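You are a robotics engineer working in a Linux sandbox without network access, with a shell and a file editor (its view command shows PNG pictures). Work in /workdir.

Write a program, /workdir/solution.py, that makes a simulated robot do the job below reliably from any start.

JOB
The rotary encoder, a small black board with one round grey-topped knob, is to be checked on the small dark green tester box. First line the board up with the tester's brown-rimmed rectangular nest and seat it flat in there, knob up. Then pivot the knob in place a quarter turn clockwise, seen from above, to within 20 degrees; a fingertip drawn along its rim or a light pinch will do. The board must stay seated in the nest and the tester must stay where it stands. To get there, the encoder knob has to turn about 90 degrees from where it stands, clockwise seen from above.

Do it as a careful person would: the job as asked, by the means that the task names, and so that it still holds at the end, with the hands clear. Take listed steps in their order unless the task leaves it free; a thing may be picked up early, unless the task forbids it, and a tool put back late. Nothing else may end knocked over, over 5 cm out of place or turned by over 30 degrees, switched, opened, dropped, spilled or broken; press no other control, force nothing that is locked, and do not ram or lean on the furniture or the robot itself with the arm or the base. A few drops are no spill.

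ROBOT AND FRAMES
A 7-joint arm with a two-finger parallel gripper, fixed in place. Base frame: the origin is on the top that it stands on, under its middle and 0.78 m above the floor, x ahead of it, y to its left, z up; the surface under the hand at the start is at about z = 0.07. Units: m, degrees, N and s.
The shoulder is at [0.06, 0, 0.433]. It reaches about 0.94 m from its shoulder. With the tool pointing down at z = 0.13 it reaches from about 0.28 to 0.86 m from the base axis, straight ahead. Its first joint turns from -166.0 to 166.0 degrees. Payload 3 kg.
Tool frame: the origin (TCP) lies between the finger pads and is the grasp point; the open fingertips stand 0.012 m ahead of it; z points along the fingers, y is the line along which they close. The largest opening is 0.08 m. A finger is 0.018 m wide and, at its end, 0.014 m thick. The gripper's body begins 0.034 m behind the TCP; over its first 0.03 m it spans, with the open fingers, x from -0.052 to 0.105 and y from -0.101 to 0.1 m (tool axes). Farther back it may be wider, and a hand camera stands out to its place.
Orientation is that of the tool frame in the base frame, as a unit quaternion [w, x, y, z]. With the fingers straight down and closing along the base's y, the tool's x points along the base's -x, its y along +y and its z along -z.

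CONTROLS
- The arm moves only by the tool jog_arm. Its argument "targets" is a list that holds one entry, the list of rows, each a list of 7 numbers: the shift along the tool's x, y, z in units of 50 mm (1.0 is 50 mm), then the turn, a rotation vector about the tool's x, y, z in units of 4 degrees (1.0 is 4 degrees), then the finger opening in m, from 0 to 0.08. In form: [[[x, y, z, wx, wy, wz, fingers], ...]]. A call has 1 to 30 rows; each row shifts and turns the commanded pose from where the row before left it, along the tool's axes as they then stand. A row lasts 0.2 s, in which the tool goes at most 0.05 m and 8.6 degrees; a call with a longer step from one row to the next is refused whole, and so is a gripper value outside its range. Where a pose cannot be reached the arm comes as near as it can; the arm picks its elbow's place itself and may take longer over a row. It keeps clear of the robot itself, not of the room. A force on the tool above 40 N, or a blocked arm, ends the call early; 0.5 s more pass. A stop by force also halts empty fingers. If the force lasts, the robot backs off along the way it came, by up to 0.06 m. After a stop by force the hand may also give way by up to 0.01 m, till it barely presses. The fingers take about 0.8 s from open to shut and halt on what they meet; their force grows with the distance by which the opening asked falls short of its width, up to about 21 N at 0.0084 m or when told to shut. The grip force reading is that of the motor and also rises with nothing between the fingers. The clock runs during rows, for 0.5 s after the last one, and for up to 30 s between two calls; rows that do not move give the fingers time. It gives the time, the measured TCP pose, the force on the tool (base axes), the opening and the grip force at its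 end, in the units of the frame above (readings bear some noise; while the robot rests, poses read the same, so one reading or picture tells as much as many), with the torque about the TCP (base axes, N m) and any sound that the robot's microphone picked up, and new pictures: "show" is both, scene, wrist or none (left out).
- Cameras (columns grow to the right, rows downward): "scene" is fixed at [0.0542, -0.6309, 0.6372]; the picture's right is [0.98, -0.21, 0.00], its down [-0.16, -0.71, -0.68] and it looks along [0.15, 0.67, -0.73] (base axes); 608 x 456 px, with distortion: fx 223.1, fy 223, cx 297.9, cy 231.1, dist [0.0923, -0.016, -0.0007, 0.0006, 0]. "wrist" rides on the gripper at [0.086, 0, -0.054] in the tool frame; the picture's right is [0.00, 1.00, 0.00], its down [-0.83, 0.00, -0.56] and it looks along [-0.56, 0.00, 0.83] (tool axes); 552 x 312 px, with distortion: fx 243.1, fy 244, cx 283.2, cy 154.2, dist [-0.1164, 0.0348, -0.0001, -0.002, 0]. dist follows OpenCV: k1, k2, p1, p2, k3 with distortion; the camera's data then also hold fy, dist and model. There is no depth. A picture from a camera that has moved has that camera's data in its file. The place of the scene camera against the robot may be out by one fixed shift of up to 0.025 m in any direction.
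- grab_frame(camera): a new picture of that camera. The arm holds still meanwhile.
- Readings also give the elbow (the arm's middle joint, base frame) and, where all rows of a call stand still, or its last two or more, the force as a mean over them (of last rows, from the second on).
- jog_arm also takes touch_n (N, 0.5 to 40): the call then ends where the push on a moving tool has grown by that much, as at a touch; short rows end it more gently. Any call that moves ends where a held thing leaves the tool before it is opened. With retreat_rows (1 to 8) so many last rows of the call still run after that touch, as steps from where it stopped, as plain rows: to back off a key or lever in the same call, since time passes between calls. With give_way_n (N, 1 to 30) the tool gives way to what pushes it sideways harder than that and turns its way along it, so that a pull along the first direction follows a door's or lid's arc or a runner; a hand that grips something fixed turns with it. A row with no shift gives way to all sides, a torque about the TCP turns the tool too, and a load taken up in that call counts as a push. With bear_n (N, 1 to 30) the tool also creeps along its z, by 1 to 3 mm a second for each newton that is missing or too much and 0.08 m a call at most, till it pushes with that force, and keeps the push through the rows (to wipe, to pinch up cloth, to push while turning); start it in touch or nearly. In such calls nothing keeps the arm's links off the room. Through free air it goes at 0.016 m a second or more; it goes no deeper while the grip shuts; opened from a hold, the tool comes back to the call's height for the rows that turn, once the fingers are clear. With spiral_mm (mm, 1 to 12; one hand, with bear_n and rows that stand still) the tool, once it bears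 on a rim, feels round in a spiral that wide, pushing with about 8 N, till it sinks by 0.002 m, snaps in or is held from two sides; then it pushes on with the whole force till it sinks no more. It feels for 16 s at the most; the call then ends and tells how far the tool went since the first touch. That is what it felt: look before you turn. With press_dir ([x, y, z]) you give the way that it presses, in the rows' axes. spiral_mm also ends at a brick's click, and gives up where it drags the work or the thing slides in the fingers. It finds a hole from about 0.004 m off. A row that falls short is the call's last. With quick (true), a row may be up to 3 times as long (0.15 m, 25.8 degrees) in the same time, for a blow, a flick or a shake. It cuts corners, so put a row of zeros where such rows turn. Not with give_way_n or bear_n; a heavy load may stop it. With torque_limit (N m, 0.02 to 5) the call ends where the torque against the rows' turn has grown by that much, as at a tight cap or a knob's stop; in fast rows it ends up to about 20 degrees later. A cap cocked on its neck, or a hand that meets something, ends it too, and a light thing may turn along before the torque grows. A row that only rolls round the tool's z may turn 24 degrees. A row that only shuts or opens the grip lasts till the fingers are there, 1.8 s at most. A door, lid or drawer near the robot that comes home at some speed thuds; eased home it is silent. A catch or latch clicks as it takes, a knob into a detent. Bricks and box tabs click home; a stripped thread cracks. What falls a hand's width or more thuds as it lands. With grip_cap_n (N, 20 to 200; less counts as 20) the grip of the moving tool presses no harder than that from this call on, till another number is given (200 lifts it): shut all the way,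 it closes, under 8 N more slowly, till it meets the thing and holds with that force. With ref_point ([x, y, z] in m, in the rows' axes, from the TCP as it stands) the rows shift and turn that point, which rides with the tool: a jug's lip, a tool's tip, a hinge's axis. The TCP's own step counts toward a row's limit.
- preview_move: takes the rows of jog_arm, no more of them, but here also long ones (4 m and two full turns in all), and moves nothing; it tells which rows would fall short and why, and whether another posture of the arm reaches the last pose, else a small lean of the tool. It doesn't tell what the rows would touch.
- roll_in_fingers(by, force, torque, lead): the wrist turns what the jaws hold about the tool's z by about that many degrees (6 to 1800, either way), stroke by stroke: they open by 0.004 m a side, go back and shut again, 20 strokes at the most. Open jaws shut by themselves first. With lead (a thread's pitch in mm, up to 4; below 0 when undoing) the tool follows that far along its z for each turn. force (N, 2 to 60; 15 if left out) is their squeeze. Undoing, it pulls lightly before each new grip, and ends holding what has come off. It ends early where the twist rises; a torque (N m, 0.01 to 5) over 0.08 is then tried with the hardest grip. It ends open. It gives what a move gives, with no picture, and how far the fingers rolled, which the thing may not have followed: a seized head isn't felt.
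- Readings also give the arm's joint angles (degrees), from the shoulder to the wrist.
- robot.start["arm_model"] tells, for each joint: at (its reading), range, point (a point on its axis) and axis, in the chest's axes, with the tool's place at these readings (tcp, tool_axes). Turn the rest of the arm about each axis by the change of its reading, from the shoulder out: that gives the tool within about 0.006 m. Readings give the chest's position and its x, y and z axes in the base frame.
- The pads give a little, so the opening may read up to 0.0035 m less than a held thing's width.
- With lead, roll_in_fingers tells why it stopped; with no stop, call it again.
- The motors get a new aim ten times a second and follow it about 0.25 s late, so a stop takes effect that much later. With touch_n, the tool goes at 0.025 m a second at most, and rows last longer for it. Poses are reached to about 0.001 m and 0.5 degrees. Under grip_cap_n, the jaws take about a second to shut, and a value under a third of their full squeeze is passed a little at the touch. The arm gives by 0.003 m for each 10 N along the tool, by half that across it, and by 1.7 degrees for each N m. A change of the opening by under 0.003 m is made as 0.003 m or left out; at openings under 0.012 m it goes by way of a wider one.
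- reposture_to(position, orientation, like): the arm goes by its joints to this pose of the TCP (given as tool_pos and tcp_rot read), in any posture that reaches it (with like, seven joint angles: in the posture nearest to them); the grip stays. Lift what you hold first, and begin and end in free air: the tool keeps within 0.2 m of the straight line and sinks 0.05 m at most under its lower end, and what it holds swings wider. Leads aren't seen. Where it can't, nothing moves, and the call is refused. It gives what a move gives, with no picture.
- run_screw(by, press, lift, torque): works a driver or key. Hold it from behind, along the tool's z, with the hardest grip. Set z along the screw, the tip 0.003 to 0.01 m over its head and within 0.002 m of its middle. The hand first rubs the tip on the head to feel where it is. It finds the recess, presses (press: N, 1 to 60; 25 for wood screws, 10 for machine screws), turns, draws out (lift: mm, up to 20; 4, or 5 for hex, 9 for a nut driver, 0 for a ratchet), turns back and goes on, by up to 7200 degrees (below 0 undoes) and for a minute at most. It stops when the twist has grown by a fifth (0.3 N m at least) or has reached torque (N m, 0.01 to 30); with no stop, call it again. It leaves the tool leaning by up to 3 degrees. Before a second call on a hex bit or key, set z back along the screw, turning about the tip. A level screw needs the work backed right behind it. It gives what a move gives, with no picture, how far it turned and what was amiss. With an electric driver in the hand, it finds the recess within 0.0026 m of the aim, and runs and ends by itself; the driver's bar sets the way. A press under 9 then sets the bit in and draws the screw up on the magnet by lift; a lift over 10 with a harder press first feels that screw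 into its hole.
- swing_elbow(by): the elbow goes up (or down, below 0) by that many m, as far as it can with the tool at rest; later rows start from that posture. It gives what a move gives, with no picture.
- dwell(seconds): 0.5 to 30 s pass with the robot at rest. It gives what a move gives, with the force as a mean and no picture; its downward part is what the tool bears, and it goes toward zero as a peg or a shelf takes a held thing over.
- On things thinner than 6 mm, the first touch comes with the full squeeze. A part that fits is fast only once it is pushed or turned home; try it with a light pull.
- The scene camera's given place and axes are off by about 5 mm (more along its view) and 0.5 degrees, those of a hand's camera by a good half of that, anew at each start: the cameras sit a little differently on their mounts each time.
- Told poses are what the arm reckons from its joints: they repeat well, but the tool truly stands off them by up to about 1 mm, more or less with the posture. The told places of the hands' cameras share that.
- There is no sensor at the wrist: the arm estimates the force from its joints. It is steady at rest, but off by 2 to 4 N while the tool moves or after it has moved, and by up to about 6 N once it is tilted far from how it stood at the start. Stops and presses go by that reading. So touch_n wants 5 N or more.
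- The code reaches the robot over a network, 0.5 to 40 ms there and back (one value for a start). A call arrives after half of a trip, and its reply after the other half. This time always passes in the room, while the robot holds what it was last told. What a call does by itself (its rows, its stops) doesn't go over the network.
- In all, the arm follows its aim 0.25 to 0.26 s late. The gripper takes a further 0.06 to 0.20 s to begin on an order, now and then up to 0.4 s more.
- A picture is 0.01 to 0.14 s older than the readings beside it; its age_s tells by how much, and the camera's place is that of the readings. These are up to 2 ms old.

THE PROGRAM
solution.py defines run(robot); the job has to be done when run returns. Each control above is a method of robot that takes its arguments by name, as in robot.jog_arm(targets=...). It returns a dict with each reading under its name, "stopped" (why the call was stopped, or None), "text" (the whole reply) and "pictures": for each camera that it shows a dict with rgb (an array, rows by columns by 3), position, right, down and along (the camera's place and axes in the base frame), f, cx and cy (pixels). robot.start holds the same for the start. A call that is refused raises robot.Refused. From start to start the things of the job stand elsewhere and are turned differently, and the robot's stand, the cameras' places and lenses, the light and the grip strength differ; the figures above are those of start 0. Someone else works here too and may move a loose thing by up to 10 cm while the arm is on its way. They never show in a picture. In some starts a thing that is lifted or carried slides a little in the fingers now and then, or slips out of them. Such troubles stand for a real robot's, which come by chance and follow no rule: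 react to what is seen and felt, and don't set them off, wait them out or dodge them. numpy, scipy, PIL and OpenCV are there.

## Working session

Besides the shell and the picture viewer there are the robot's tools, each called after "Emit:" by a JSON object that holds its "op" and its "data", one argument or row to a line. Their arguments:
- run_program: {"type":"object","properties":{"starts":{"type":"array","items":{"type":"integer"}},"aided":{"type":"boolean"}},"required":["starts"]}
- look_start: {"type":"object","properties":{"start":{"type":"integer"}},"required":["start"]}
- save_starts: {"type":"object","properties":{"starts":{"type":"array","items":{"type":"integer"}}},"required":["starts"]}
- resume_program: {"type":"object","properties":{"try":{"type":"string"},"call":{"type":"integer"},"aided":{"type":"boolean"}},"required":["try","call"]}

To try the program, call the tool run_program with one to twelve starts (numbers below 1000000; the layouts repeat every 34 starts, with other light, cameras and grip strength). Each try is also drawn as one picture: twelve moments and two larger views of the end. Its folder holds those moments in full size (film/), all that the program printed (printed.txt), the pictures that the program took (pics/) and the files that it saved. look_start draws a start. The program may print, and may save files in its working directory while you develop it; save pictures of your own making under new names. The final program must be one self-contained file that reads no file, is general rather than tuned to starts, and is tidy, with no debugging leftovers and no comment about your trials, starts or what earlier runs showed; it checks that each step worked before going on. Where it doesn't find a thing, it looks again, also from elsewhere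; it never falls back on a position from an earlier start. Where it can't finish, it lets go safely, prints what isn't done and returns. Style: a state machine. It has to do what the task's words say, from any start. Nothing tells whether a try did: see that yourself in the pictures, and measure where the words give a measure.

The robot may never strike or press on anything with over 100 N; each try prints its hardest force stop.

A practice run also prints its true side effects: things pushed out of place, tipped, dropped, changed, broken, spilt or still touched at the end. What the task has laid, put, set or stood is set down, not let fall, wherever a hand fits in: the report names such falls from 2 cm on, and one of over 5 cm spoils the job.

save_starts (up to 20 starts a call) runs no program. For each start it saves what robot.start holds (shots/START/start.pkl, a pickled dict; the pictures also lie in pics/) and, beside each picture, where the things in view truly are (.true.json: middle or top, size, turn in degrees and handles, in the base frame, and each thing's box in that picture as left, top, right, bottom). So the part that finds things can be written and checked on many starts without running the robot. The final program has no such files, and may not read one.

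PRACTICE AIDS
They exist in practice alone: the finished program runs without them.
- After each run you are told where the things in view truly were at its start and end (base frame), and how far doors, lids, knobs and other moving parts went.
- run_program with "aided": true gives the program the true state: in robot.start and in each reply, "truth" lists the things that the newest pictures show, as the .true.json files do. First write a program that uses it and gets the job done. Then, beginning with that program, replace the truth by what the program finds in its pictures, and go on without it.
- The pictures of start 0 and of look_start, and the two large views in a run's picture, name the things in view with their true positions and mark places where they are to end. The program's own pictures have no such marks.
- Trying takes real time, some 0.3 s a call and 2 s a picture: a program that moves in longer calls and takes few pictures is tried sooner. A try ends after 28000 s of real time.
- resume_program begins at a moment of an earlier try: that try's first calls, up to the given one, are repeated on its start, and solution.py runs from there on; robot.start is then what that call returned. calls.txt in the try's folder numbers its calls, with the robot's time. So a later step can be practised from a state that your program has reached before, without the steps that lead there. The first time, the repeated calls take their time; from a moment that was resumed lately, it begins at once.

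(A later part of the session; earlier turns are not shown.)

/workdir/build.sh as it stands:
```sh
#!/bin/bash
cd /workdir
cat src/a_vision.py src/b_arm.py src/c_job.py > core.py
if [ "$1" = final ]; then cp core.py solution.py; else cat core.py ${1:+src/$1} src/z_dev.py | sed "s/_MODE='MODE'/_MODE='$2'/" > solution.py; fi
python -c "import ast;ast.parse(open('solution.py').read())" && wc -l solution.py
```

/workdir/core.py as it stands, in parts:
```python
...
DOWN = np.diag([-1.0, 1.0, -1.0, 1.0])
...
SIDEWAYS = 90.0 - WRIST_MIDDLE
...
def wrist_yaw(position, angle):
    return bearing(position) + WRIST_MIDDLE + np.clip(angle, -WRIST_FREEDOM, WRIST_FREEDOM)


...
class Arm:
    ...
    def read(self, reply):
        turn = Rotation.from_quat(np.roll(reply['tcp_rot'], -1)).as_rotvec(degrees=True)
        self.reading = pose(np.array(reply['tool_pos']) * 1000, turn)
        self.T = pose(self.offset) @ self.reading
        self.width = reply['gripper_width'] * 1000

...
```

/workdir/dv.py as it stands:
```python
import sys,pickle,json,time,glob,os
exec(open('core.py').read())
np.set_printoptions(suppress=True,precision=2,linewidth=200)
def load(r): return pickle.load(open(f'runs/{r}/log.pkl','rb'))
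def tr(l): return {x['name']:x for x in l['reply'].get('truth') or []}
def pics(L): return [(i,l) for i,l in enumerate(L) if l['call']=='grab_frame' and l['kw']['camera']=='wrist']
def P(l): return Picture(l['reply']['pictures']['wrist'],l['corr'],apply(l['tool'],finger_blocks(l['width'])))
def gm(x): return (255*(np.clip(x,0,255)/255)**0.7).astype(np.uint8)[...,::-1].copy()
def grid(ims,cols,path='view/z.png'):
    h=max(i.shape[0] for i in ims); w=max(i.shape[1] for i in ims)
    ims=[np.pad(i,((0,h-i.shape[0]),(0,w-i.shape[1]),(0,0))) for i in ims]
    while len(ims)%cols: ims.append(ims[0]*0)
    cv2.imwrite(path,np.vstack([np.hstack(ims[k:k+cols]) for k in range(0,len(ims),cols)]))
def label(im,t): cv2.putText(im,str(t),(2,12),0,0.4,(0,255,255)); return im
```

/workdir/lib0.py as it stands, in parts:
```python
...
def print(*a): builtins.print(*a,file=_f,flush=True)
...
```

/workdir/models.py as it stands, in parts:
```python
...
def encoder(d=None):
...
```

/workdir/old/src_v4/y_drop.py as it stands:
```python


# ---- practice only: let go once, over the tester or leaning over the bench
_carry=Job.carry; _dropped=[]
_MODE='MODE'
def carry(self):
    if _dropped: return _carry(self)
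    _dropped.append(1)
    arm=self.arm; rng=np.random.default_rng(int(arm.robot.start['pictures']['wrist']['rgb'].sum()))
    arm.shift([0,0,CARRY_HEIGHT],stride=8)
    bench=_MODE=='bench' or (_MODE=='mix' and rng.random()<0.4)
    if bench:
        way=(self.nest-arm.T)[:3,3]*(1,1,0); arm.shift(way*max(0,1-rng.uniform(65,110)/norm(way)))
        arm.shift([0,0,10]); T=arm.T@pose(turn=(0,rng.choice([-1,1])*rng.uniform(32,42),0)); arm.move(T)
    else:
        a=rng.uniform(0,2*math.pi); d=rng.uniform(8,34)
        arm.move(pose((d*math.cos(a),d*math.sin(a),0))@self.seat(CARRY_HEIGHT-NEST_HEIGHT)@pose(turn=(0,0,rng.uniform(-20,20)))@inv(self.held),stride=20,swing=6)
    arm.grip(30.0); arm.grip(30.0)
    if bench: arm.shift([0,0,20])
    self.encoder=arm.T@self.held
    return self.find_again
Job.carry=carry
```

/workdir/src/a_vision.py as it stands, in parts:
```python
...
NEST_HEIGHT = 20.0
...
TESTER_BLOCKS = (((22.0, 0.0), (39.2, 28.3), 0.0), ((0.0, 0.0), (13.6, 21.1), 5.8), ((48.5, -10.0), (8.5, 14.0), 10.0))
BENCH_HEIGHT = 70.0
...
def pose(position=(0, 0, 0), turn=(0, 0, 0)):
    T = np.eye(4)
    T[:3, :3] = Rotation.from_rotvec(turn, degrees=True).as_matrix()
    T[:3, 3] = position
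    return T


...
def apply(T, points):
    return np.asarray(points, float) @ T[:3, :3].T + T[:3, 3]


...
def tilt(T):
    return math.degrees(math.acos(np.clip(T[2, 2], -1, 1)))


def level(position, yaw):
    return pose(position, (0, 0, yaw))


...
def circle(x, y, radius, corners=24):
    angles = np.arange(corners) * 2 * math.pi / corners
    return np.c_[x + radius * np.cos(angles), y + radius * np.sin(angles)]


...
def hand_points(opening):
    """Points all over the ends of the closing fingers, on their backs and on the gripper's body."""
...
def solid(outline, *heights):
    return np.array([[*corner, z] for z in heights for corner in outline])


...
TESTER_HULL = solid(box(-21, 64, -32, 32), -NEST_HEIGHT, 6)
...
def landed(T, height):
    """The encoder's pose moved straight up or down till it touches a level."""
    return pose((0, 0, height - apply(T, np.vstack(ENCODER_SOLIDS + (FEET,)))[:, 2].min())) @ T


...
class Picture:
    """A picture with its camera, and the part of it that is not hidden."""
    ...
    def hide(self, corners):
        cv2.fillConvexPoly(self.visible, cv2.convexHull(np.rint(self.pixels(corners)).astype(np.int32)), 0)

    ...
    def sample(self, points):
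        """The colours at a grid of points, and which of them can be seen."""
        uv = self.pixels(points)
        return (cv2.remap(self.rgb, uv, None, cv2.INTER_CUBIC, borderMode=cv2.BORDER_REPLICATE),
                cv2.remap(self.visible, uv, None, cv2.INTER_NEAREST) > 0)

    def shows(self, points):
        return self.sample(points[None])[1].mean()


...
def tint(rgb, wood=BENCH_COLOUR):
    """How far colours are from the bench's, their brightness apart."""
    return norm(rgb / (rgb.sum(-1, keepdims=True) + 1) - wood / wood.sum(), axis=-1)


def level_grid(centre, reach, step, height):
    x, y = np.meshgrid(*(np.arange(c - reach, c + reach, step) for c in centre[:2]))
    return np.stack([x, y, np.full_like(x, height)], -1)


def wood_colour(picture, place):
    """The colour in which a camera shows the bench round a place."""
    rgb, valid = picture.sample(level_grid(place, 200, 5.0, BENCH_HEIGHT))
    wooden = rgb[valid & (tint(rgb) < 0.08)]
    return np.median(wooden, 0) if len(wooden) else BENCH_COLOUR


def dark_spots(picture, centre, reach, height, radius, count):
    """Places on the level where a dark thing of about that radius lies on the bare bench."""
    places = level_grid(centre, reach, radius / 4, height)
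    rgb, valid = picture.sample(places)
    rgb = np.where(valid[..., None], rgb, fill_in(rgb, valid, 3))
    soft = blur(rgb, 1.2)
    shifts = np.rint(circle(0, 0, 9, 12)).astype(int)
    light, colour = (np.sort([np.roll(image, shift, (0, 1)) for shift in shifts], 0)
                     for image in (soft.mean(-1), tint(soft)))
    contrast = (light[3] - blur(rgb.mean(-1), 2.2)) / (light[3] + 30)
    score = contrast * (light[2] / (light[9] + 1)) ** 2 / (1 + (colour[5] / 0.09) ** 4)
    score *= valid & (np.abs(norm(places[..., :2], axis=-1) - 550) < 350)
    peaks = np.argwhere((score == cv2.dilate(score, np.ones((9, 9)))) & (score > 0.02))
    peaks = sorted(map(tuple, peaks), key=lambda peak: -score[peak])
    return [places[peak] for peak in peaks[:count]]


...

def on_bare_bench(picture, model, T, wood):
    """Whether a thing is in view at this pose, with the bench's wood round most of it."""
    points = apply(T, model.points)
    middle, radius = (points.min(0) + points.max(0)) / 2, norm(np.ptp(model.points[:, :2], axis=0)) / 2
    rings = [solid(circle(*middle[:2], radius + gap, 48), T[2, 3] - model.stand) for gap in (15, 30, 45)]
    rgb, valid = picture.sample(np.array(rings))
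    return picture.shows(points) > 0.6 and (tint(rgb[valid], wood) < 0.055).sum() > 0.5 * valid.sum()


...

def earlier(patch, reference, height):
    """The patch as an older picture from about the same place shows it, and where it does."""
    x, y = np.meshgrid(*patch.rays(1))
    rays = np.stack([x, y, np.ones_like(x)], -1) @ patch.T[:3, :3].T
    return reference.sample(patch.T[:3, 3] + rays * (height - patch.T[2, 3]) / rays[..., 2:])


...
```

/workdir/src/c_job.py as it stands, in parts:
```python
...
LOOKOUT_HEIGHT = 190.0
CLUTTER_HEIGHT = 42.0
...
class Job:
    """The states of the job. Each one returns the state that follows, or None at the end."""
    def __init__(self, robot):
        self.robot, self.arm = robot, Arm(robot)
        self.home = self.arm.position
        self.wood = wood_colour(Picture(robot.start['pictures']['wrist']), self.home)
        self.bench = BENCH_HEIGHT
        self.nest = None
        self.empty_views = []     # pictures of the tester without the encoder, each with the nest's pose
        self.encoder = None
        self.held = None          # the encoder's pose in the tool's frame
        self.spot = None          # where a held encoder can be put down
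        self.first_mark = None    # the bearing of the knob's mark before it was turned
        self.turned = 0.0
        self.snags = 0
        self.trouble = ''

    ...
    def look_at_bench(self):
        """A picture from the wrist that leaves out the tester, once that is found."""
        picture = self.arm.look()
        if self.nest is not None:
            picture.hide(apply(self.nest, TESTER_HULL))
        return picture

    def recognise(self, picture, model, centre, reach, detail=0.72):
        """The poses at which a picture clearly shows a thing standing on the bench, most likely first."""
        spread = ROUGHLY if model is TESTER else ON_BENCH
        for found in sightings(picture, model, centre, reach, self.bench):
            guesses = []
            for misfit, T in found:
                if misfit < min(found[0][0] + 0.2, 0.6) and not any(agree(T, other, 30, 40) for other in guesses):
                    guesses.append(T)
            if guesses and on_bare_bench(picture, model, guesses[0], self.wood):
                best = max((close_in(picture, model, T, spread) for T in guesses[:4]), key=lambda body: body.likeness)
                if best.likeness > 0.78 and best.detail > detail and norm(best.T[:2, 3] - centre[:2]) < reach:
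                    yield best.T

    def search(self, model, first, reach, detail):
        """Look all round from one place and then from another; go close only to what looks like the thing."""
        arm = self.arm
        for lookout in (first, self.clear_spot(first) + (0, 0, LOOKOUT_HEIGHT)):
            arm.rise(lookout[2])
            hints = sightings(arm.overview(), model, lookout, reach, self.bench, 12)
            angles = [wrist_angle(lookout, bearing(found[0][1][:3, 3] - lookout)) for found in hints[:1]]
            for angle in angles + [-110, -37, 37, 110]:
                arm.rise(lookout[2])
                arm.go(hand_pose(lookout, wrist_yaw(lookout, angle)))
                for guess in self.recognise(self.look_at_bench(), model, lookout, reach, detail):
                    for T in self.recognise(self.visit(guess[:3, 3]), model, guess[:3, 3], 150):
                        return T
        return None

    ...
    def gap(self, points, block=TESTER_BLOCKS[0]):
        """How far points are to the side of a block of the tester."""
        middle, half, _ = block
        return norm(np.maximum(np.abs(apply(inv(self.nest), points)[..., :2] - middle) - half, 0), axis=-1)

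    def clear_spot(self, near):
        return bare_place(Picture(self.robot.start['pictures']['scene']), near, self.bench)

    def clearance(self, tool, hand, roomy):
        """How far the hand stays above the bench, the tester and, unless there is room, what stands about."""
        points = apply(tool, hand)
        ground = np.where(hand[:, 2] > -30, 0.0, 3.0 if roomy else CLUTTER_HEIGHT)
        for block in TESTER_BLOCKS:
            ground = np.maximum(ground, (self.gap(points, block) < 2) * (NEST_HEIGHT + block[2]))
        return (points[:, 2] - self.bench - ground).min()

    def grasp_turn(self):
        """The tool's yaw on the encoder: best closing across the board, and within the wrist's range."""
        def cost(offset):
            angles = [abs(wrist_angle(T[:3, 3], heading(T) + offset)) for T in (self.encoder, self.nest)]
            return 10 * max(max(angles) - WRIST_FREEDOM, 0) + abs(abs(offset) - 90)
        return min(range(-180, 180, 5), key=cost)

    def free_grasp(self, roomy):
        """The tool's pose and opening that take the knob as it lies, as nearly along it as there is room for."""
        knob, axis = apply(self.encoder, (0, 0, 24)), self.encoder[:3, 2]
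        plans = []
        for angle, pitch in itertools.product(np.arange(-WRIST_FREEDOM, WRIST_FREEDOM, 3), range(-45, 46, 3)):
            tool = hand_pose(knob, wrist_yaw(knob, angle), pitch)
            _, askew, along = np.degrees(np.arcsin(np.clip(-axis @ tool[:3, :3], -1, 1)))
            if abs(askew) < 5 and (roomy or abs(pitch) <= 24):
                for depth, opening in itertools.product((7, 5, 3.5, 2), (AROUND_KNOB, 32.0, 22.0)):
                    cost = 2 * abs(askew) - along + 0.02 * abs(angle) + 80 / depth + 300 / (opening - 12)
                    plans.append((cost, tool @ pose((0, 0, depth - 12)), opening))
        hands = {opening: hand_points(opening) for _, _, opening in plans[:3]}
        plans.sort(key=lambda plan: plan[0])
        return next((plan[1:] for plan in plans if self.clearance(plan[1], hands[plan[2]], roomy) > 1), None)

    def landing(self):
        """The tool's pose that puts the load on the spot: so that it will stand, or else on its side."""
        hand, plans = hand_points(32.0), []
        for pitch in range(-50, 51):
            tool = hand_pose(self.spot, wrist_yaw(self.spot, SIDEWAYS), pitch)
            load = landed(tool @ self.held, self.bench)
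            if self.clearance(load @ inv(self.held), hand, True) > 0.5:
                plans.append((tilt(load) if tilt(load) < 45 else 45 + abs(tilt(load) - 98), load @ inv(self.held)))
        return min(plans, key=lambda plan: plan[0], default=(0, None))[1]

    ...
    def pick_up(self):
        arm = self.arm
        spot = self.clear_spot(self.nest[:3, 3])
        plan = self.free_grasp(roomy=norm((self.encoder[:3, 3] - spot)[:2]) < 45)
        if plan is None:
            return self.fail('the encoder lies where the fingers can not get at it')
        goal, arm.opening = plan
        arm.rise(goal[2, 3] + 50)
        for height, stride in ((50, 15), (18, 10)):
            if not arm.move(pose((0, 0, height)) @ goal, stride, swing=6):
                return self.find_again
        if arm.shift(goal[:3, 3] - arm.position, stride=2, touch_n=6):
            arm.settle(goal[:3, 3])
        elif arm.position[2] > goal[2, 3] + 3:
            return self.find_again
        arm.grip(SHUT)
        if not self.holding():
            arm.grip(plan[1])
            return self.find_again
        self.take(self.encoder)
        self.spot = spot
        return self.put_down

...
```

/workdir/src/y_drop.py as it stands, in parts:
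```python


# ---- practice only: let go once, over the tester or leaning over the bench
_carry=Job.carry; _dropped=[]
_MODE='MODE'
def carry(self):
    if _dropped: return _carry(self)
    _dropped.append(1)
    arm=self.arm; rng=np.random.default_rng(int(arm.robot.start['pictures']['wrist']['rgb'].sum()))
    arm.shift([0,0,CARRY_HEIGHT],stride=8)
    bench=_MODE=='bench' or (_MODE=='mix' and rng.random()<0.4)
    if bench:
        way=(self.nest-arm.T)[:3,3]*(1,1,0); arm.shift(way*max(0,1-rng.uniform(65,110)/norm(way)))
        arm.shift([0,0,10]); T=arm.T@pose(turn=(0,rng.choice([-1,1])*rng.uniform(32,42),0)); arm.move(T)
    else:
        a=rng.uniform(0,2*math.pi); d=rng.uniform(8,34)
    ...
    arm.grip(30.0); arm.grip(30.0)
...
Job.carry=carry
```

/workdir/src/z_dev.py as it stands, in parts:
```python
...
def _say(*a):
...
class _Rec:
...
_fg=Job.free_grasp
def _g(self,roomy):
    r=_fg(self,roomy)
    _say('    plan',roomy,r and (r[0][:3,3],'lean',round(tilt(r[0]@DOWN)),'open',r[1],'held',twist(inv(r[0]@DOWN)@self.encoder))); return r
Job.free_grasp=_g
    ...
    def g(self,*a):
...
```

```bash
cd /workdir && python - <<'E'
import re
p='src/a_vision.py'; s=open(p).read()
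a=s.index('def wood_colour'); b=s.index('def dark_spots')
s=s[:a]+'''def wooden(rgb):
    """Which colours are like the bench's in good light."""
    alike, light = tint(rgb) < 0.08, rgb.mean(-1)
    return alike & (light > 0.45 * np.percentile(light[alike], 85)) if alike.any() else alike


'''+s[b:]
a=s.index('def on_bare_bench'); b=s.index('def earlier')
s=s[:a]+'''def on_bare_bench(picture, model, T):
    """Whether a thing is in view at this pose, with the bench's wood round most of it."""
    points, wood = apply(T, model.points), picture.rgb[wooden(picture.rgb)]
    if picture.shows(points) < 0.6 or not len(wood):
        return False
    middle, radius = (points.min(0) + points.max(0)) / 2, norm(np.ptp(model.points[:, :2], axis=0)) / 2
    rings = [solid(circle(*middle[:2], radius + gap, 48), T[2, 3] - model.stand) for gap in (15, 30, 45)]
    rgb, valid = picture.sample(np.array(rings))
    return (tint(rgb[valid], np.median(wood, 0)) < 0.055).sum() > 0.5 * valid.sum()


class Room:
    """How far places on the bench are from anything that a picture shows not to be bare wood."""

    STEP = 5.0

    def __init__(self, picture):
        self.places = level_grid((0, 0), 900, self.STEP, BENCH_HEIGHT)
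        rgb, valid = picture.sample(self.places)
        bare = cv2.medianBlur(wooden(rgb * valid[..., None]).astype(np.uint8), 9)
        self.distances = self.STEP * cv2.distanceTransform(bare, cv2.DIST_L2, 5)

    def at(self, points):
        cells = np.rint((points - self.places[0, 0]) / self.STEP).astype(int).clip(0, len(self.places) - 1)
        return self.distances[cells[..., 1], cells[..., 0]]

    def spot(self, near):
        """A place within easy reach where the hand, turned sideways, has bare bench under all of it."""
        places = self.places[1::2, 1::2].reshape(-1, 3)
        reach = norm(places[:, :2], axis=1)
        outward = places * (1, 1, 0) / reach[:, None]
        across = np.cross(outward, (0, 0, 1))
        room = np.min([self.at(places + x * across + y * outward)
                       for x in np.linspace(-61, 107, 7) for y in np.linspace(-101, 101, 8)], 0)
        strain = np.maximum(np.abs(reach - 560) - 100, 0)
        merit = np.minimum(room, 35) + np.minimum(self.at(places), 60) - 0.5 * strain
        return places[(merit - 0.05 * norm((places - near)[:, :2], axis=1)).argmax()]


'''+s[b:]
open(p,'w').write(s)
p='src/c_job.py'; s=open(p).read()
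s=s.replace('''        self.wood = wood_colour(Picture(robot.start['pictures']['wrist']), self.home)
''','''        self.room = Room(Picture(robot.start['pictures']['scene']))
''')
s=s.replace("on_bare_bench(picture, model, guesses[0], self.wood)","on_bare_bench(picture, model, guesses[0])")
s=s.replace("self.clear_spot(first) + (0, 0, LOOKOUT_HEIGHT)","self.room.spot(first) + (0, 0, LOOKOUT_HEIGHT)")
a=s.index('    def clear_spot'); b=s.index('    def grasp_turn')
s=s[:a]+'''    def clearance(self, tool, hand):
        """How far the hand stays above the bench, the tester and what else stands about."""
        points = apply(tool, hand)
        ground = np.where(hand[:, 2] > -30, 0.0, np.where(self.room.at(points) > 15, 3.0, CLUTTER_HEIGHT))
        for block in TESTER_BLOCKS:
            ground = np.maximum(ground, (self.gap(points, block) < 2) * (NEST_HEIGHT + block[2]))
        return (points[:, 2] - self.bench - ground).min()

'''+s[b:]
s=s.replace("def free_grasp(self, roomy):","def free_grasp(self):")
s=s.replace("(roomy or abs(pitch) <= 24)","(abs(pitch) <= 24 or abs(angle - SIDEWAYS) < 35)")
s=s.replace("tool @ pose((0, 0, depth - 12)), opening))","tool @ pose((pitch / 9, 0, depth - 12)), opening))")
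s=s.replace("hands[plan[2]], roomy) > 1","hands[plan[2]]) > 1")
s=s.replace("hand, True) > 0.5","hand) > 0.5")
s=s.replace("tilt(load) if tilt(load) < 45 else 45 + abs(tilt(load) - 98)","tilt(load) if tilt(load) < 36 else 36 + abs(tilt(load) - 98)")
s=s.replace('''        spot = self.clear_spot(self.nest[:3, 3])
        plan = self.free_grasp(roomy=norm((self.encoder[:3, 3] - spot)[:2]) < 45)
''','''        plan = self.free_grasp()
''')
s=s.replace("        self.spot = spot\n","        self.spot = self.room.spot(self.nest[:3, 3])\n")
open(p,'w').write(s)
p='src/z_dev.py'; s=open(p).read()
s=s.replace("def _g(self,roomy):\n    r=_fg(self,roomy)\n    _say('    plan',roomy,","def _g(self):\n    r=_fg(self)\n    _say('    plan',True,")
open(p,'w').write(s)
E
./build.sh y_drop.py mix; cat > d30.py <<'E'
from dv import *
import types
ims=[]; out=[]
for r in sorted(glob.glob('runs/01[0-5]_*')):
    if not os.path.exists(r+'/log.pkl'): continue
    L=load(r[5:]); ws=[]
    for i,l in pics(L)[:12]:
        rgb=Picture(l['reply']['pictures']['wrist']).rgb[::2,::2]; m=wooden(rgb)
        if m.any(): ws.append((i,np.median(rgb[m],0),m.mean()))
    ref=max(ws,key=lambda w:w[2])[1]
    out+=[(round(float(tint(w,ref)),3),r,i,round(s,2)) for i,w,s in ws]
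out.sort(reverse=True); print(len(out)); [print(o) for o in out[:6]]
for s in range(34):
    st=pickle.load(open(f'shots/{s}/start.pkl','rb'))
    t=json.load(open(glob.glob(f'shots/{s}/**/*scene.true.json',recursive=True)[0])); t=t if isinstance(t,list) else t.get('things',t)
    n=[x for x in t if x['name']=='encoder nest'][0]
    j=Job(types.SimpleNamespace(start=st)); j.nest=level(np.array(n['top'])*1000,n['yaw']); t0=time.time(); j.spot=j.room.spot(j.nest[:3,3]); dt=time.time()-t0
    res=[]
    for sgn in (1,-1):
      for roll,h in ((90,7.3),(-90,7.3),(0,7.3)):
        # lying with the knob axis along the sideways direction
        yaw=wrist_yaw(j.spot,SIDEWAYS)+(0 if sgn>0 else 180)+8
        T=level((0,0,0),yaw)@pose(turn=(0,95,0))@pose(turn=(0,0,0 if roll>0 else 180 if roll<0 else 90))
        T=landed(T,70); T[:2,3]+=j.spot[:2]-apply(T,(0,0,24))[:2]+(10,-8)
        j.encoder=T; plan=j.free_grasp(); j.held=inv(plan[0])@T; g=j.landing()
        res.append(f'{tilt(plan[0]@DOWN):.0f}+{tilt(g@DOWN):.0f}>{tilt(g@j.held):.0f}')
    print(s,j.spot[:2],'d',norm((j.spot-j.nest[:3,3])[:2]).round(),'r',norm(j.spot[:2]).round(),'room',j.room.at(j.spot).round(),'look',j.room.spot(j.home)[:2],*res)
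E
python d30.py
```

```text
1413 solution.py
454
(0.038, 'runs/013_start5', 3, np.float64(0.35))
(0.029, 'runs/010_start35', 27, np.float64(0.83))
(0.028, 'runs/010_start35', 25, np.float64(0.83))
(0.027, 'runs/011_start2', 25, np.float64(0.6))
(0.026, 'runs/015_start6', 3, np.float64(0.42))
(0.026, 'runs/015_start10', 5, np.float64(0.02))
0 [ 195. -405.] d 164.0 r 449.0 room 148.0 look [ 195. -405.] 42+30>23 42+30>23 45+30>20 24+50>21 24+50>21 24+50>21
1 [ 255. -415.] d 145.0 r 487.0 room 120.0 look [ 355. -345.] 42+30>23 42+30>23 45+30>20 24+50>21 24+50>21 24+50>21
2 [ 235. -495.] d 151.0 r 548.0 room 128.0 look [ 235. -495.] 42+30>23 42+30>23 45+30>20 24+50>21 24+50>21 24+50>21
3 [475.   5.] d 161.0 r 475.0 room 136.0 look [465. -45.] 42+30>23 42+30>23 45+30>20 24+50>21 24+50>21 24+50>21
4 [ 455. -415.] d 178.0 r 616.0 room 98.0 look [ 455. -415.] 42+30>23 42+30>23 45+30>20 24+50>21 24+50>21 24+50>21
5 [ 195. -435.] d 158.0 r 477.0 room 137.0 look [ 225. -405.] 6+9>98 6+9>98 6+9>98 24+50>21 24+50>21 24+50>21
6 [ 405. -415.] d 201.0 r 580.0 room 105.0 look [ 405. -415.] 42+30>23 42+30>23 45+30>20 24+50>21 24+50>21 24+50>21
7 [ 205. -425.] d 162.0 r 472.0 room 153.0 look [ 195. -435.] 42+30>23 42+30>23 45+30>20 24+50>21 24+50>21 24+50>21
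8 [ 205. -545.] d 150.0 r 582.0 room 143.0 look [ 205. -525.] 42+31>22 42+31>22 45+30>20 24+50>21 24+50>21 24+50>21
9 [ 215. -465.] d 157.0 r 512.0 room 114.0 look [ 195. -445.] 42+30>23 42+30>23 45+30>20 24+50>21 24+50>21 24+50>21
10 [ 235. -565.] d 154.0 r 612.0 room 110.0 look [ 235. -565.] 42+30>23 42+30>23 45+30>20 24+50>21 24+50>21 24+50>21
11 [ 375. -505.] d 195.0 r 629.0 room 104.0 look [ 375. -505.] 42+30>23 42+30>23 45+30>20 24+50>21 24+50>21 24+50>21
12 [ 255. -385.] d 135.0 r 462.0 room 120.0 look [ 255. -385.] 42+30>23 42+30>23 45+30>20 3+6>98 3+6>98 6+9>98
13 [ 385. -405.] d 191.0 r 559.0 room 88.0 look [ 375. -395.] 42+30>23 42+30>23 45+30>20 24+50>21 24+50>21 24+50>21
14 [ 455. -395.] d 178.0 r 603.0 room 96.0 look [ 455. -395.] 42+30>23 42+30>23 45+30>20 24+50>21 24+50>21 24+50>21
15 [ 175. -425.] d 171.0 r 460.0 room 148.0 look [ 175. -425.] 42+30>23 42+30>23 45+30>20 24+50>21 24+50>21 24+50>21
16 [ 275. -475.] d 141.0 r 549.0 room 148.0 look [ 275. -465.] 27+30>98 27+30>98 30+31>34 24+50>21 24+50>21 24+50>21
17 [ 205. -415.] d 163.0 r 463.0 room 115.0 look [ 205. -415.] 42+30>23 42+30>23 45+30>20 24+50>21 24+50>21 24+50>21
18 [ 165. -445.] d 160.0 r 475.0 room 131.0 look [ 165. -445.] 6+9>98 6+9>98 6+9>98 24+50>21 24+50>21 24+50>21
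19 [ 265. -505.] d 125.0 r 570.0 room 110.0 look [ 265. -505.] 42+30>23 42+30>23 45+30>20 24+50>21 24+50>21 24+50>21
20 [ 415. -405.] d 167.0 r 580.0 room 130.0 look [ 375. -365.] 42+30>23 42+30>23 45+30>20 12+50>33 12+50>33 24+50>21
21 [ 185. -425.] d 170.0 r 464.0 room 156.0 look [ 185. -425.] 42+30>23 42+30>23 45+30>20 24+50>21 24+50>21 24+50>21
22 [ 235. -395.] d 150.0 r 460.0 room 140.0 look [ 235. -395.] 42+30>23 42+30>23 45+30>20 24+50>21 24+50>21 24+50>21
23 [ 285. -545.] d 154.0 r 615.0 room 121.0 look [ 285. -545.] 42+30>23 42+30>23 45+30>20 3+6>98 3+6>98 6+9>98
24 [ 175. -425.] d 171.0 r 460.0 room 153.0 look [ 175. -425.] 42+30>23 42+30>23 45+30>20 24+50>21 24+50>21 24+50>21
25 [ 245. -425.] d 145.0 r 491.0 room 130.0 look [ 235. -425.] 42+30>23 42+30>23 45+30>20 24+50>21 24+50>21 24+50>21
26 [ 215. -415.] d 131.0 r 467.0 room 128.0 look [ 215. -415.] 6+9>98 6+9>98 6+9>98 24+50>21 24+50>21 24+50>21
27 [ 225. -385.] d 173.0 r 446.0 room 150.0 look [ 225. -385.] 42+30>23 42+30>23 45+30>20 24+50>21 24+50>21 24+50>21
28 [ 225. -455.] d 146.0 r 508.0 room 155.0 look [ 205. -435.] 42+31>22 42+31>22 45+30>20 24+50>21 24+50>21 24+50>21
29 [ 175. -425.] d 177.0 r 460.0 room 154.0 look [ 175. -425.] 42+30>23 42+30>23 45+30>20 24+50>21 24+50>21 24+50>21
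30 [ 215. -485.] d 153.0 r 531.0 room 143.0 look [ 215. -475.] 21+24>98 21+24>98 30+31>34 24+50>21 24+50>21 24+50>21
31 [ 275. -525.] d 162.0 r 593.0 room 154.0 look [ 185. -445.] 42+30>23 42+30>23 45+30>20 24+50>21 24+50>21 24+50>21
32 [ 405. -405.] d 198.0 r 573.0 room 99.0 look [ 395. -395.] 42+30>23 42+30>23 45+30>20 24+50>21 24+50>21 24+50>21
33 [ 405. -305.] d 161.0 r 507.0 room 79.0 look [ 405. -305.] 6+8>97 6+8>97 6+8>97 3+3>95 3+3>95 3+4>96
```

```bash
cd /workdir && python - <<'E'
p='src/a_vision.py'; s=open(p).read()
a=s.index('class Room'); b=s.index('    def at(self, points)')
s=s[:a]+'''class Room:
    """How far places on the bench are from the nearest one that no picture has shown to be bare wood."""

    STEP = 5.0

    def __init__(self, picture):
        self.places = level_grid((0, 0), 900, self.STEP, BENCH_HEIGHT)
        self.bare = np.zeros(self.places.shape[:2], bool)
        self.add(picture)

    def add(self, picture):
        rgb, valid = picture.sample(self.places)
        self.bare |= wooden(rgb * valid[..., None])
        self.distances = self.STEP * cv2.distanceTransform(cv2.medianBlur(np.uint8(self.bare), 5), cv2.DIST_L2, 5)

'''+s[b:]
open(p,'w').write(s)
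p='src/c_job.py'; s=open(p).read()
s=s.replace('''            picture.hide(apply(self.nest, TESTER_HULL))
        return picture''','''            picture.hide(apply(self.nest, TESTER_HULL))
        self.room.add(picture)
        return picture''')
s=s.replace("self.room.at(points) > 15","self.room.at(points) > 0")
open(p,'w').write(s)
E
./build.sh y_drop.py mix; cat > d30.py <<'E'
from dv import *
import types
ims=[]; seen=set()
for r in sorted(glob.glob('runs/01[0-5]_*'))[::-1]:
    if not os.path.exists(r+'/log.pkl') or r[14:] in seen: continue
    L=load(r[5:]); 
    if L[-1].get('nest') is None: continue
    seen.add(r[14:])
    j=Job(types.SimpleNamespace(start=L[0]['reply']))
    for i,l in pics(L):
        if l['state'] in ('find_tester','find_encoder'):
            p=P(l)
            if l['nest'] is not None: p.hide(apply(l['nest'],TESTER_HULL))
            j.room.add(p)
    j.nest=L[-1]['nest']; j.spot=j.room.spot(j.nest[:3,3])
    res=[]
    for sgn in (1,-1):
      for off,da in (((10,-8),8),((-10,8),-8)):
        yaw=wrist_yaw(j.spot,SIDEWAYS)+(0 if sgn>0 else 180)+da
        T=level((0,0,0),yaw)@pose(turn=(0,95,0))
        T=landed(T,70); T[:2,3]+=j.spot[:2]-apply(T,(0,0,24))[:2]+off
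        j.encoder=T; plan=j.free_grasp(); j.held=inv(plan[0])@T; g=j.landing()
        res.append(f'{tilt(plan[0]@DOWN):.0f}+{tilt(g@DOWN):.0f}>{tilt(g@j.held):.0f}')
    print(r[5:],j.spot[:2],'d',norm((j.spot-j.nest[:3,3])[:2]).round(),'r',norm(j.spot[:2]).round(),'room',j.room.at(j.spot).round(),*res)
    im=np.dstack([np.uint8(np.clip(j.room.distances*1.5+60*(j.room.distances>0),0,255))]*3).copy()
    for q,c in [(x,(0,0,255)) for x in apply(g,hand_points(32))]+[(j.nest[:3,3],(0,255,0)),(np.zeros(3),(255,0,0))]:
        u=((q[:2]+900)/5).astype(int); cv2.circle(im,(int(u[0]),int(u[1])),0 if c[2] else 3,c)
    ims.append(label(im[:250,110:][::-1].copy(),r[14:]))
grid(ims,6)
E
python d30.py
```

```text
1418 solution.py
015_start8 [ 205. -545.] d 149.0 r 582.0 room 147.0 42+31>22 42+30>23 24+50>21 24+50>21
015_start7 [ 205. -475.] d 138.0 r 517.0 room 128.0 15+18>98 42+30>23 24+50>21 24+50>21
015_start6 [ 425. -445.] d 184.0 r 615.0 room 116.0 42+30>23 42+30>23 24+50>21 24+50>21
015_start4 [ 485. -435.] d 165.0 r 651.0 room 109.0 42+30>23 42+30>23 24+50>21 24+50>21
015_start14 [ 455. -395.] d 178.0 r 603.0 room 102.0 42+30>23 42+30>23 24+50>21 24+50>21
014_start5 [ 185. -435.] d 167.0 r 473.0 room 146.0 42+30>23 42+30>23 24+50>21 24+50>21
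014_start30 [ 235. -455.] d 148.0 r 512.0 room 149.0 42+30>23 42+30>23 24+50>21 24+50>21
014_start3 [485.   5.] d 153.0 r 485.0 room 135.0 42+30>23 42+30>23 24+50>21 24+50>21
013_start9 [ 215. -475.] d 152.0 r 521.0 room 150.0 27+30>98 42+30>23 24+50>21 24+50>21
013_start27 [ 255. -385.] d 149.0 r 462.0 room 142.0 42+30>23 42+30>23 24+50>21 24+50>21
012_start32 [ 425. -445.] d 169.0 r 615.0 room 119.0 42+30>23 42+30>23 24+50>21 24+50>21
012_start31 [ 285. -525.] d 153.0 r 597.0 room 154.0 42+30>23 42+30>23 24+50>21 24+50>21
012_start29 [ 185. -425.] d 169.0 r 464.0 room 153.0 42+30>23 42+30>23 24+50>21 24+50>21
012_start28 [ 215. -475.] d 143.0 r 521.0 room 151.0 15+18>98 42+30>23 24+50>21 24+50>21
011_start2 [ 445. -485.] d 150.0 r 658.0 room 126.0 42+30>23 42+30>23 24+50>21 12+50>33
011_start1 [ 205. -455.] d 159.0 r 499.0 room 146.0 42+30>23 42+30>23 24+50>21 24+50>21
011_start0 [ 265. -375.] d 120.0 r 459.0 room 123.0 42+30>23 42+30>23 24+50>21 24+50>21
010_start38 [ 295. -495.] d 163.0 r 576.0 room 150.0 42+30>23 42+30>23 24+50>21 24+50>21
010_start37 [485.   5.] d 151.0 r 485.0 room 140.0 42+30>23 42+30>23 24+50>21 24+50>21
010_start36 [ 455. -475.] d 167.0 r 658.0 room 130.0 42+30>23 42+30>23 24+50>21 24+50>21
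010_start35 [ 295. -435.] d 107.0 r 526.0 room 135.0 42+30>23 42+30>23 24+50>21 24+50>21
010_start34 [ 205. -405.] d 153.0 r 454.0 room 143.0 42+31>22 42+30>23 24+50>21 24+50>21
010_start33 [ 215. -425.] d 127.0 r 476.0 room 120.0 15+18>98 42+30>23 24+50>21 24+50>21
```

View /workdir/view/z.png

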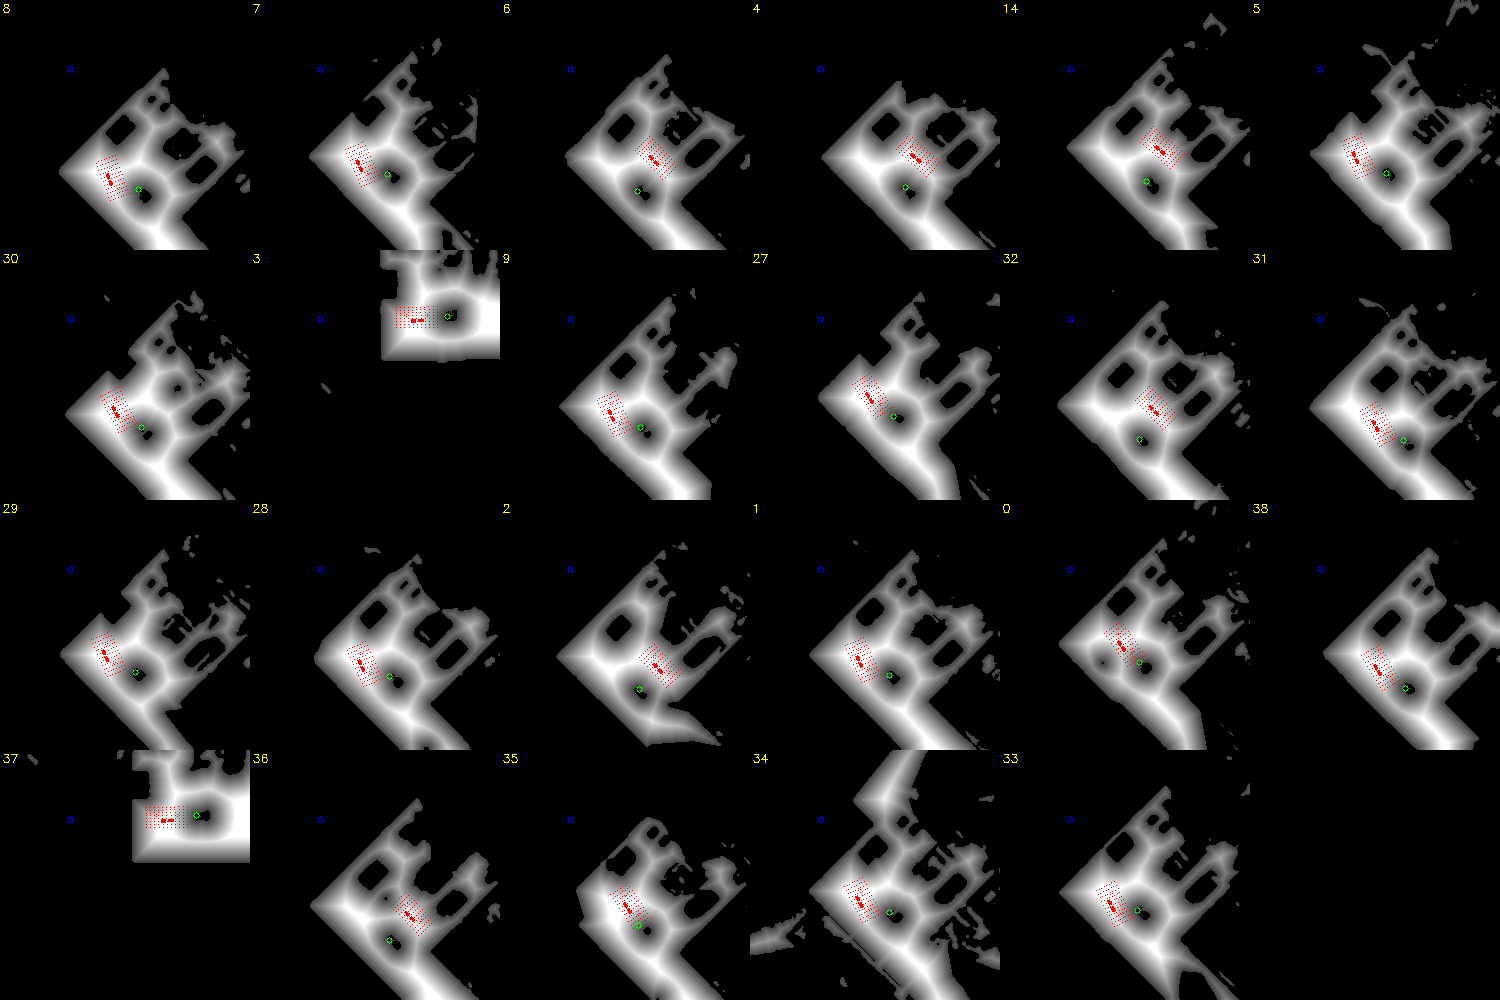

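```bash
cd /workdir && python - <<'E'
p='src/a_vision.py'; s=open(p).read()
old=s[s.index("        strain = np.maximum(np.abs(reach - 560)"):s.index("def earlier")]
new='''        under_wrist = self.at(places - 140 * across)
        merit = np.minimum(room, 45) + np.minimum(self.at(places), 60) + 0.3 * np.minimum(under_wrist, 60)
        cost = 0.5 * np.maximum(np.abs(reach - 560) - 110, 0) + 0.05 * norm((places - near)[:, :2], axis=1)
        return places[(merit - cost).argmax()]


'''
s=s.replace(old,new); open(p,'w').write(s)
E
./build.sh y_drop.py mix; python d30.py
```

```text
1419 solution.py
015_start8 [ 205. -535.] d 153.0 r 573.0 room 150.0 27+30>98 42+30>23 24+50>21 24+50>21
015_start7 [ 185. -435.] d 173.0 r 473.0 room 160.0 42+30>23 42+30>23 24+50>21 24+50>21
015_start6 [ 415. -425.] d 197.0 r 594.0 room 109.0 42+30>23 42+30>23 24+50>21 24+50>21
015_start4 [ 285. -495.] d 169.0 r 571.0 room 145.0 42+30>23 42+30>23 24+50>21 24+50>21
015_start14 [ 315. -455.] d 124.0 r 553.0 room 120.0 42+30>23 42+30>23 24+50>21 24+50>21
014_start5 [ 185. -435.] d 167.0 r 473.0 room 146.0 42+30>23 42+30>23 24+50>21 24+50>21
014_start30 [ 215. -475.] d 156.0 r 521.0 room 153.0 42+30>23 42+30>23 24+50>21 24+50>21
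014_start3 [475.  -5.] d 164.0 r 475.0 room 147.0 42+30>23 42+30>23 24+50>21 24+50>21
013_start9 [ 215. -455.] d 161.0 r 503.0 room 162.0 42+30>23 42+30>23 24+50>21 24+50>21
013_start27 [ 235. -385.] d 165.0 r 451.0 room 158.0 42+30>23 42+30>23 24+50>21 24+50>21
012_start32 [ 275. -475.] d 143.0 r 549.0 room 134.0 42+30>23 42+30>23 24+50>21 24+50>21
012_start31 [ 275. -525.] d 162.0 r 593.0 room 162.0 42+30>23 42+30>23 24+50>21 24+50>21
012_start29 [ 185. -425.] d 169.0 r 464.0 room 153.0 42+30>23 42+30>23 24+50>21 24+50>21
012_start28 [ 205. -455.] d 161.0 r 499.0 room 165.0 42+30>23 42+30>23 24+50>21 24+50>21
011_start2 [ 235. -495.] d 151.0 r 548.0 room 134.0 42+30>23 42+30>23 24+50>21 24+50>21
011_start1 [ 195. -435.] d 178.0 r 477.0 room 160.0 42+30>23 42+30>23 24+50>21 24+50>21
011_start0 [ 265. -375.] d 120.0 r 459.0 room 123.0 42+30>23 42+30>23 24+50>21 24+50>21
010_start38 [ 295. -495.] d 163.0 r 576.0 room 150.0 42+30>23 42+30>23 24+50>21 24+50>21
010_start37 [475.  -5.] d 162.0 r 475.0 room 145.0 42+30>23 42+30>23 24+50>21 24+50>21
010_start36 [ 455. -475.] d 167.0 r 658.0 room 130.0 42+30>23 42+30>23 24+50>21 24+50>21
010_start35 [ 245. -445.] d 131.0 r 508.0 room 162.0 42+30>23 42+30>23 24+40>31 24+40>31
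010_start34 [ 205. -385.] d 162.0 r 436.0 room 155.0 42+30>23 42+30>23 24+50>21 24+50>21
010_start33 [ 205. -405.] d 142.0 r 454.0 room 134.0 15+18>98 42+30>23 24+50>21 24+50>21
```

Emit:
{"op": "run_program", "data": {
  "starts": [4,7,8,10],
  "aided": true
}}

```text
start 4: the program ran to its end; ended at 186 s after 115 calls; force stops 0; side effects: none; picture: runs/016_start4/film.png
truly, at the start (base frame, m): rotary encoder middle [0.288, -0.625, 0.077], turned -9.0 degrees; encoder nest top [0.425, -0.59, 0.09], turned -45.0 degrees; encoder knob middle [0.287, -0.628, 0.093], turned to 0.0 degrees (shut 0.0, open 360.0); tare button middle [0.322, -0.333, 0.089], slid to -0.0 (shut 0.0, open 0.002); parts scale middle [0.331, -0.284, 0.08], turned -45.0 degrees; hot plate switch middle [0.526, -0.326, 0.097], turned to -12.0 degrees (shut -12.0, open 12.0); reflow hot plate middle [0.611, -0.302, 0.104], turned -45.0 degrees; encoder tester middle [0.441, -0.606, 0.083], turned -45.0 degrees; pasted circuit board middle [0.477, -0.074, 0.072], turned -45.0 degrees; pasted circuit board middle [0.537, -0.113, 0.072], turned -45.0 degrees; encoder tester switch middle [0.453, -0.633, 0.094], turned to 12.0 degrees (shut -12.0, open 12.0); small prototyping board middle [0.653, -0.073, 0.423], turned -41.0 degrees; grey fan rotor middle [0.642, -0.114, 0.17], turned to -0.0 degrees (shut 0.0, open 360.0)
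truly, at the end (base frame, m): rotary encoder middle [0.425, -0.59, 0.097], turned -45.0 degrees; encoder nest top [0.425, -0.59, 0.09], turned -45.0 degrees; encoder knob middle [0.423, -0.592, 0.113], turned to 89.9 degrees (shut 0.0, open 360.0); encoder tester switch middle [0.453, -0.633, 0.094], turned to 12.0 degrees (shut -12.0, open 12.0); encoder tester middle [0.441, -0.606, 0.083], turned -45.0 degrees; probe lead middle [0.614, -0.554, 0.077]; probe lead middle [0.682, -0.527, 0.08]; hot plate switch middle [0.526, -0.326, 0.097], turned to -12.0 degrees (shut -12.0, open 12.0); meter dial middle [0.7, -0.431, 0.11], turned to -60.0 degrees (shut -60.0, open 60.0); multimeter middle [0.704, -0.427, 0.093], turned -45.0 degrees; test probe middle [0.778, -0.615, 0.077], turned -45.0 degrees; parts scale middle [0.331, -0.284, 0.08], turned -45.0 degrees; reflow hot plate middle [0.611, -0.302, 0.104], turned -45.0 degrees; test probe middle [0.813, -0.579, 0.077], turned -45.0 degrees; power resistor middle [0.829, -0.529, 0.077], turned -45.0 degrees
truly, parts that move: encoder knob turns from 0 (shut) to 360 (open) degrees: 0 at the start, 0 to 89.9 on the way, 89.9 at the end; tare button slides from 0 (shut) to 2 (open) mm: -0 at the start, -0 to -0 on the way, -0 at the end; hot plate switch turns from -12 (shut) to 12 (open) degrees: -12 at the start, -12 to -12 on the way, -12 at the end; encoder tester switch turns from -12 (shut) to 12 (open) degrees: 12 at the start, 12 to 12 on the way, 12 at the end; grey fan rotor turns from 0 (shut) to 360 (open) degrees: -0 at the start, -0 to -0 on the way, -0 at the end; meter dial turns from -60 (shut) to 60 (open) degrees: -60 at the start, -60 to -60 on the way, -60 at the end
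The board is seated and the knob is turned by 90 degrees clockwise.
grasp carry find_again look_over_tester pick_up put_down find_again look_round pick_up put_down find_again grasp carry line_up lower inspect turn inspect finish

start 7: the program ran to its end; ended at 141 s after 90 calls; force stops 0; side effects: none; picture: runs/016_start7/film.png
truly, at the start (base frame, m): rotary encoder middle [0.196, -0.623, 0.077], turned -106.0 degrees; encoder nest top [0.336, -0.52, 0.09], turned -45.0 degrees; encoder knob middle [0.193, -0.622, 0.093], turned to 0.0 degrees (shut 0.0, open 360.0)
truly, at the end (base frame, m): rotary encoder middle [0.337, -0.518, 0.097], turned -44.0 degrees; encoder nest top [0.336, -0.519, 0.09], turned -45.0 degrees; encoder knob middle [0.334, -0.52, 0.113], turned to 92.3 degrees (shut 0.0, open 360.0); encoder tester switch middle [0.364, -0.562, 0.094], turned to 12.0 degrees (shut -12.0, open 12.0); encoder tester middle [0.351, -0.535, 0.083], turned -45.0 degrees; probe lead middle [0.543, -0.554, 0.077]; hot plate switch middle [0.456, -0.326, 0.097], turned to -12.0 degrees (shut -12.0, open 12.0); probe lead middle [0.612, -0.527, 0.08]; meter dial middle [0.629, -0.431, 0.11], turned to -60.0 degrees (shut -60.0, open 60.0); reflow hot plate middle [0.54, -0.302, 0.104], turned -45.0 degrees; multimeter middle [0.634, -0.427, 0.093], turned -45.0 degrees; test probe middle [0.707, -0.615, 0.077], turned -45.0 degrees; test probe middle [0.743, -0.58, 0.077], turned -45.0 degrees
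truly, parts that move: encoder knob turns from 0 (shut) to 360 (open) degrees: 0 at the start, -1.2 to 92.3 on the way, 92.3 at the end; encoder tester switch turns from -12 (shut) to 12 (open) degrees: 12 at the start, 12 to 12 on the way, 12 at the end; hot plate switch turns from -12 (shut) to 12 (open) degrees: -12 at the start, -12 to -12 on the way, -12 at the end; tare button slides from 0 (shut) to 2 (open) mm: -0 at the start, -0 to -0 on the way, -0 at the end; meter dial turns from -60 (shut) to 60 (open) degrees: -60 at the start, -60 to -60 on the way, -60 at the end; grey fan switch turns from -12 (shut) to 12 (open) degrees: -12 at the start, -12 to -12 on the way, -12 at the end
The board is seated and the knob is turned by 91 degrees clockwise.
grasp carry find_again look_over_tester pick_up put_down find_again grasp carry line_up lower inspect turn inspect finish

start 8: the program ran to its end; ended at 75 s after 43 calls; force stops 0; side effects: none; picture: runs/016_start8/film.png
truly, at the start (base frame, m): rotary encoder middle [0.244, -0.699, 0.077], turned 165.0 degrees; encoder nest top [0.345, -0.599, 0.09], turned -45.0 degrees; encoder knob middle [0.245, -0.696, 0.093], turned to 0.0 degrees (shut 0.0, open 360.0); capacitor middle [0.523, -0.112, 0.437], turned -45.0 degrees; controller board middle [0.527, -0.088, 0.297], turned -52.0 degrees; chargers drawer middle [0.524, -0.06, 0.37], slid to 0.0 (shut 0.0, open 0.115); controllers drawer middle [0.524, -0.06, 0.304], slid to 0.0 (shut 0.0, open 0.115); capacitors drawer middle [0.524, -0.06, 0.435], slid to 0.0 (shut 0.0, open 0.115); display module middle [0.578, -0.148, 0.293], turned -46.0 degrees; small prototyping board middle [0.583, -0.144, 0.423], turned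 -41.0 degrees; positioning drawer middle [0.614, -0.149, 0.37], slid to 0.0 (shut 0.0, open 0.115); displays drawer middle [0.614, -0.149, 0.304], slid to 0.0 (shut 0.0, open 0.115); display module middle [0.616, -0.186, 0.293], turned -42.0 degrees; blank boards drawer middle [0.614, -0.149, 0.435], slid to -0.0 (shut 0.0, open 0.115); small prototyping board middle [0.619, -0.181, 0.423], turned -37.0 degrees; grey fan rotor middle [0.571, -0.185, 0.17], turned to -0.0 degrees (shut 0.0, open 360.0)
truly, at the end (base frame, m): rotary encoder middle [0.396, -0.581, 0.079], turned -47.0 degrees; encoder nest top [0.345, -0.599, 0.09], turned -45.0 degrees; encoder knob middle [0.388, -0.568, 0.078], turned to -2.3 degrees (shut 0.0, open 360.0); encoder tester switch middle [0.373, -0.642, 0.094], turned to 12.0 degrees (shut -12.0, open 12.0); encoder tester middle [0.36, -0.614, 0.083], turned -45.0 degrees; probe lead middle [0.543, -0.625, 0.077]; probe lead middle [0.612, -0.597, 0.08]; reflow hot plate middle [0.54, -0.372, 0.104], turned -45.0 degrees; multimeter middle [0.634, -0.498, 0.093], turned -45.0 degrees; parts scale middle [0.25, -0.293, 0.08], turned -45.0 degrees
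truly, parts that move: encoder knob turns from 0 (shut) to 360 (open) degrees: 0 at the start, -2.3 to 0 on the way, -2.3 at the end; chargers drawer slides from 0 (shut) to 115 (open) mm: 0 at the start, 0 to 0 on the way, 0 at the end; controllers drawer slides from 0 (shut) to 115 (open) mm: 0 at the start, 0 to 0 on the way, 0 at the end; capacitors drawer slides from 0 (shut) to 115 (open) mm: 0 at the start, 0 to 0 on the way, -0 at the end; positioning drawer slides from 0 (shut) to 115 (open) mm: 0 at the start, 0 to 0 on the way, 0 at the end; displays drawer slides from 0 (shut) to 115 (open) mm: 0 at the start, 0 to 0 on the way, 0 at the end; blank boards drawer slides from 0 (shut) to 115 (open) mm: -0 at the start, -0 to -0 on the way, -0 at the end; grey fan rotor turns from 0 (shut) to 360 (open) degrees: -0 at the start, -0 to -0 on the way, -0 at the end
Not done: the encoder lies where the fingers can not get at it.
grasp carry find_again look_over_tester pick_up give_up

start 10: the program ran to its end; ended at 49 s after 23 calls; force stops 0; side effects: none; picture: runs/016_start10/film.png
truly, at the start (base frame, m): rotary encoder middle [0.111, -0.627, 0.077], turned -36.0 degrees; encoder nest top [0.357, -0.659, 0.09], turned -45.0 degrees; encoder knob middle [0.109, -0.629, 0.093], turned to 0.0 degrees (shut 0.0, open 360.0)
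truly, at the end (base frame, m): rotary encoder middle [0.111, -0.627, 0.077], turned -36.0 degrees; encoder nest top [0.357, -0.659, 0.09], turned -45.0 degrees; encoder knob middle [0.109, -0.629, 0.093], turned to 0.0 degrees (shut 0.0, open 360.0); tare button middle [0.253, -0.402, 0.089], slid to -0.0 (shut 0.0, open 0.002); parts scale middle [0.262, -0.353, 0.08], turned -45.0 degrees; encoder tester middle [0.372, -0.674, 0.083], turned -45.0 degrees; encoder tester switch middle [0.385, -0.702, 0.094], turned to 12.0 degrees (shut -12.0, open 12.0)
truly, parts that move: encoder knob turns from 0 (shut) to 360 (open) degrees: 0 at the start, 0 to 0 on the way, 0 at the end; encoder tester switch turns from -12 (shut) to 12 (open) degrees: 12 at the start, 12 to 12 on the way, 12 at the end; tare button slides from 0 (shut) to 2 (open) mm: -0 at the start, -0 to -0 on the way, -0 at the end
Not done: the tester was not found.
```

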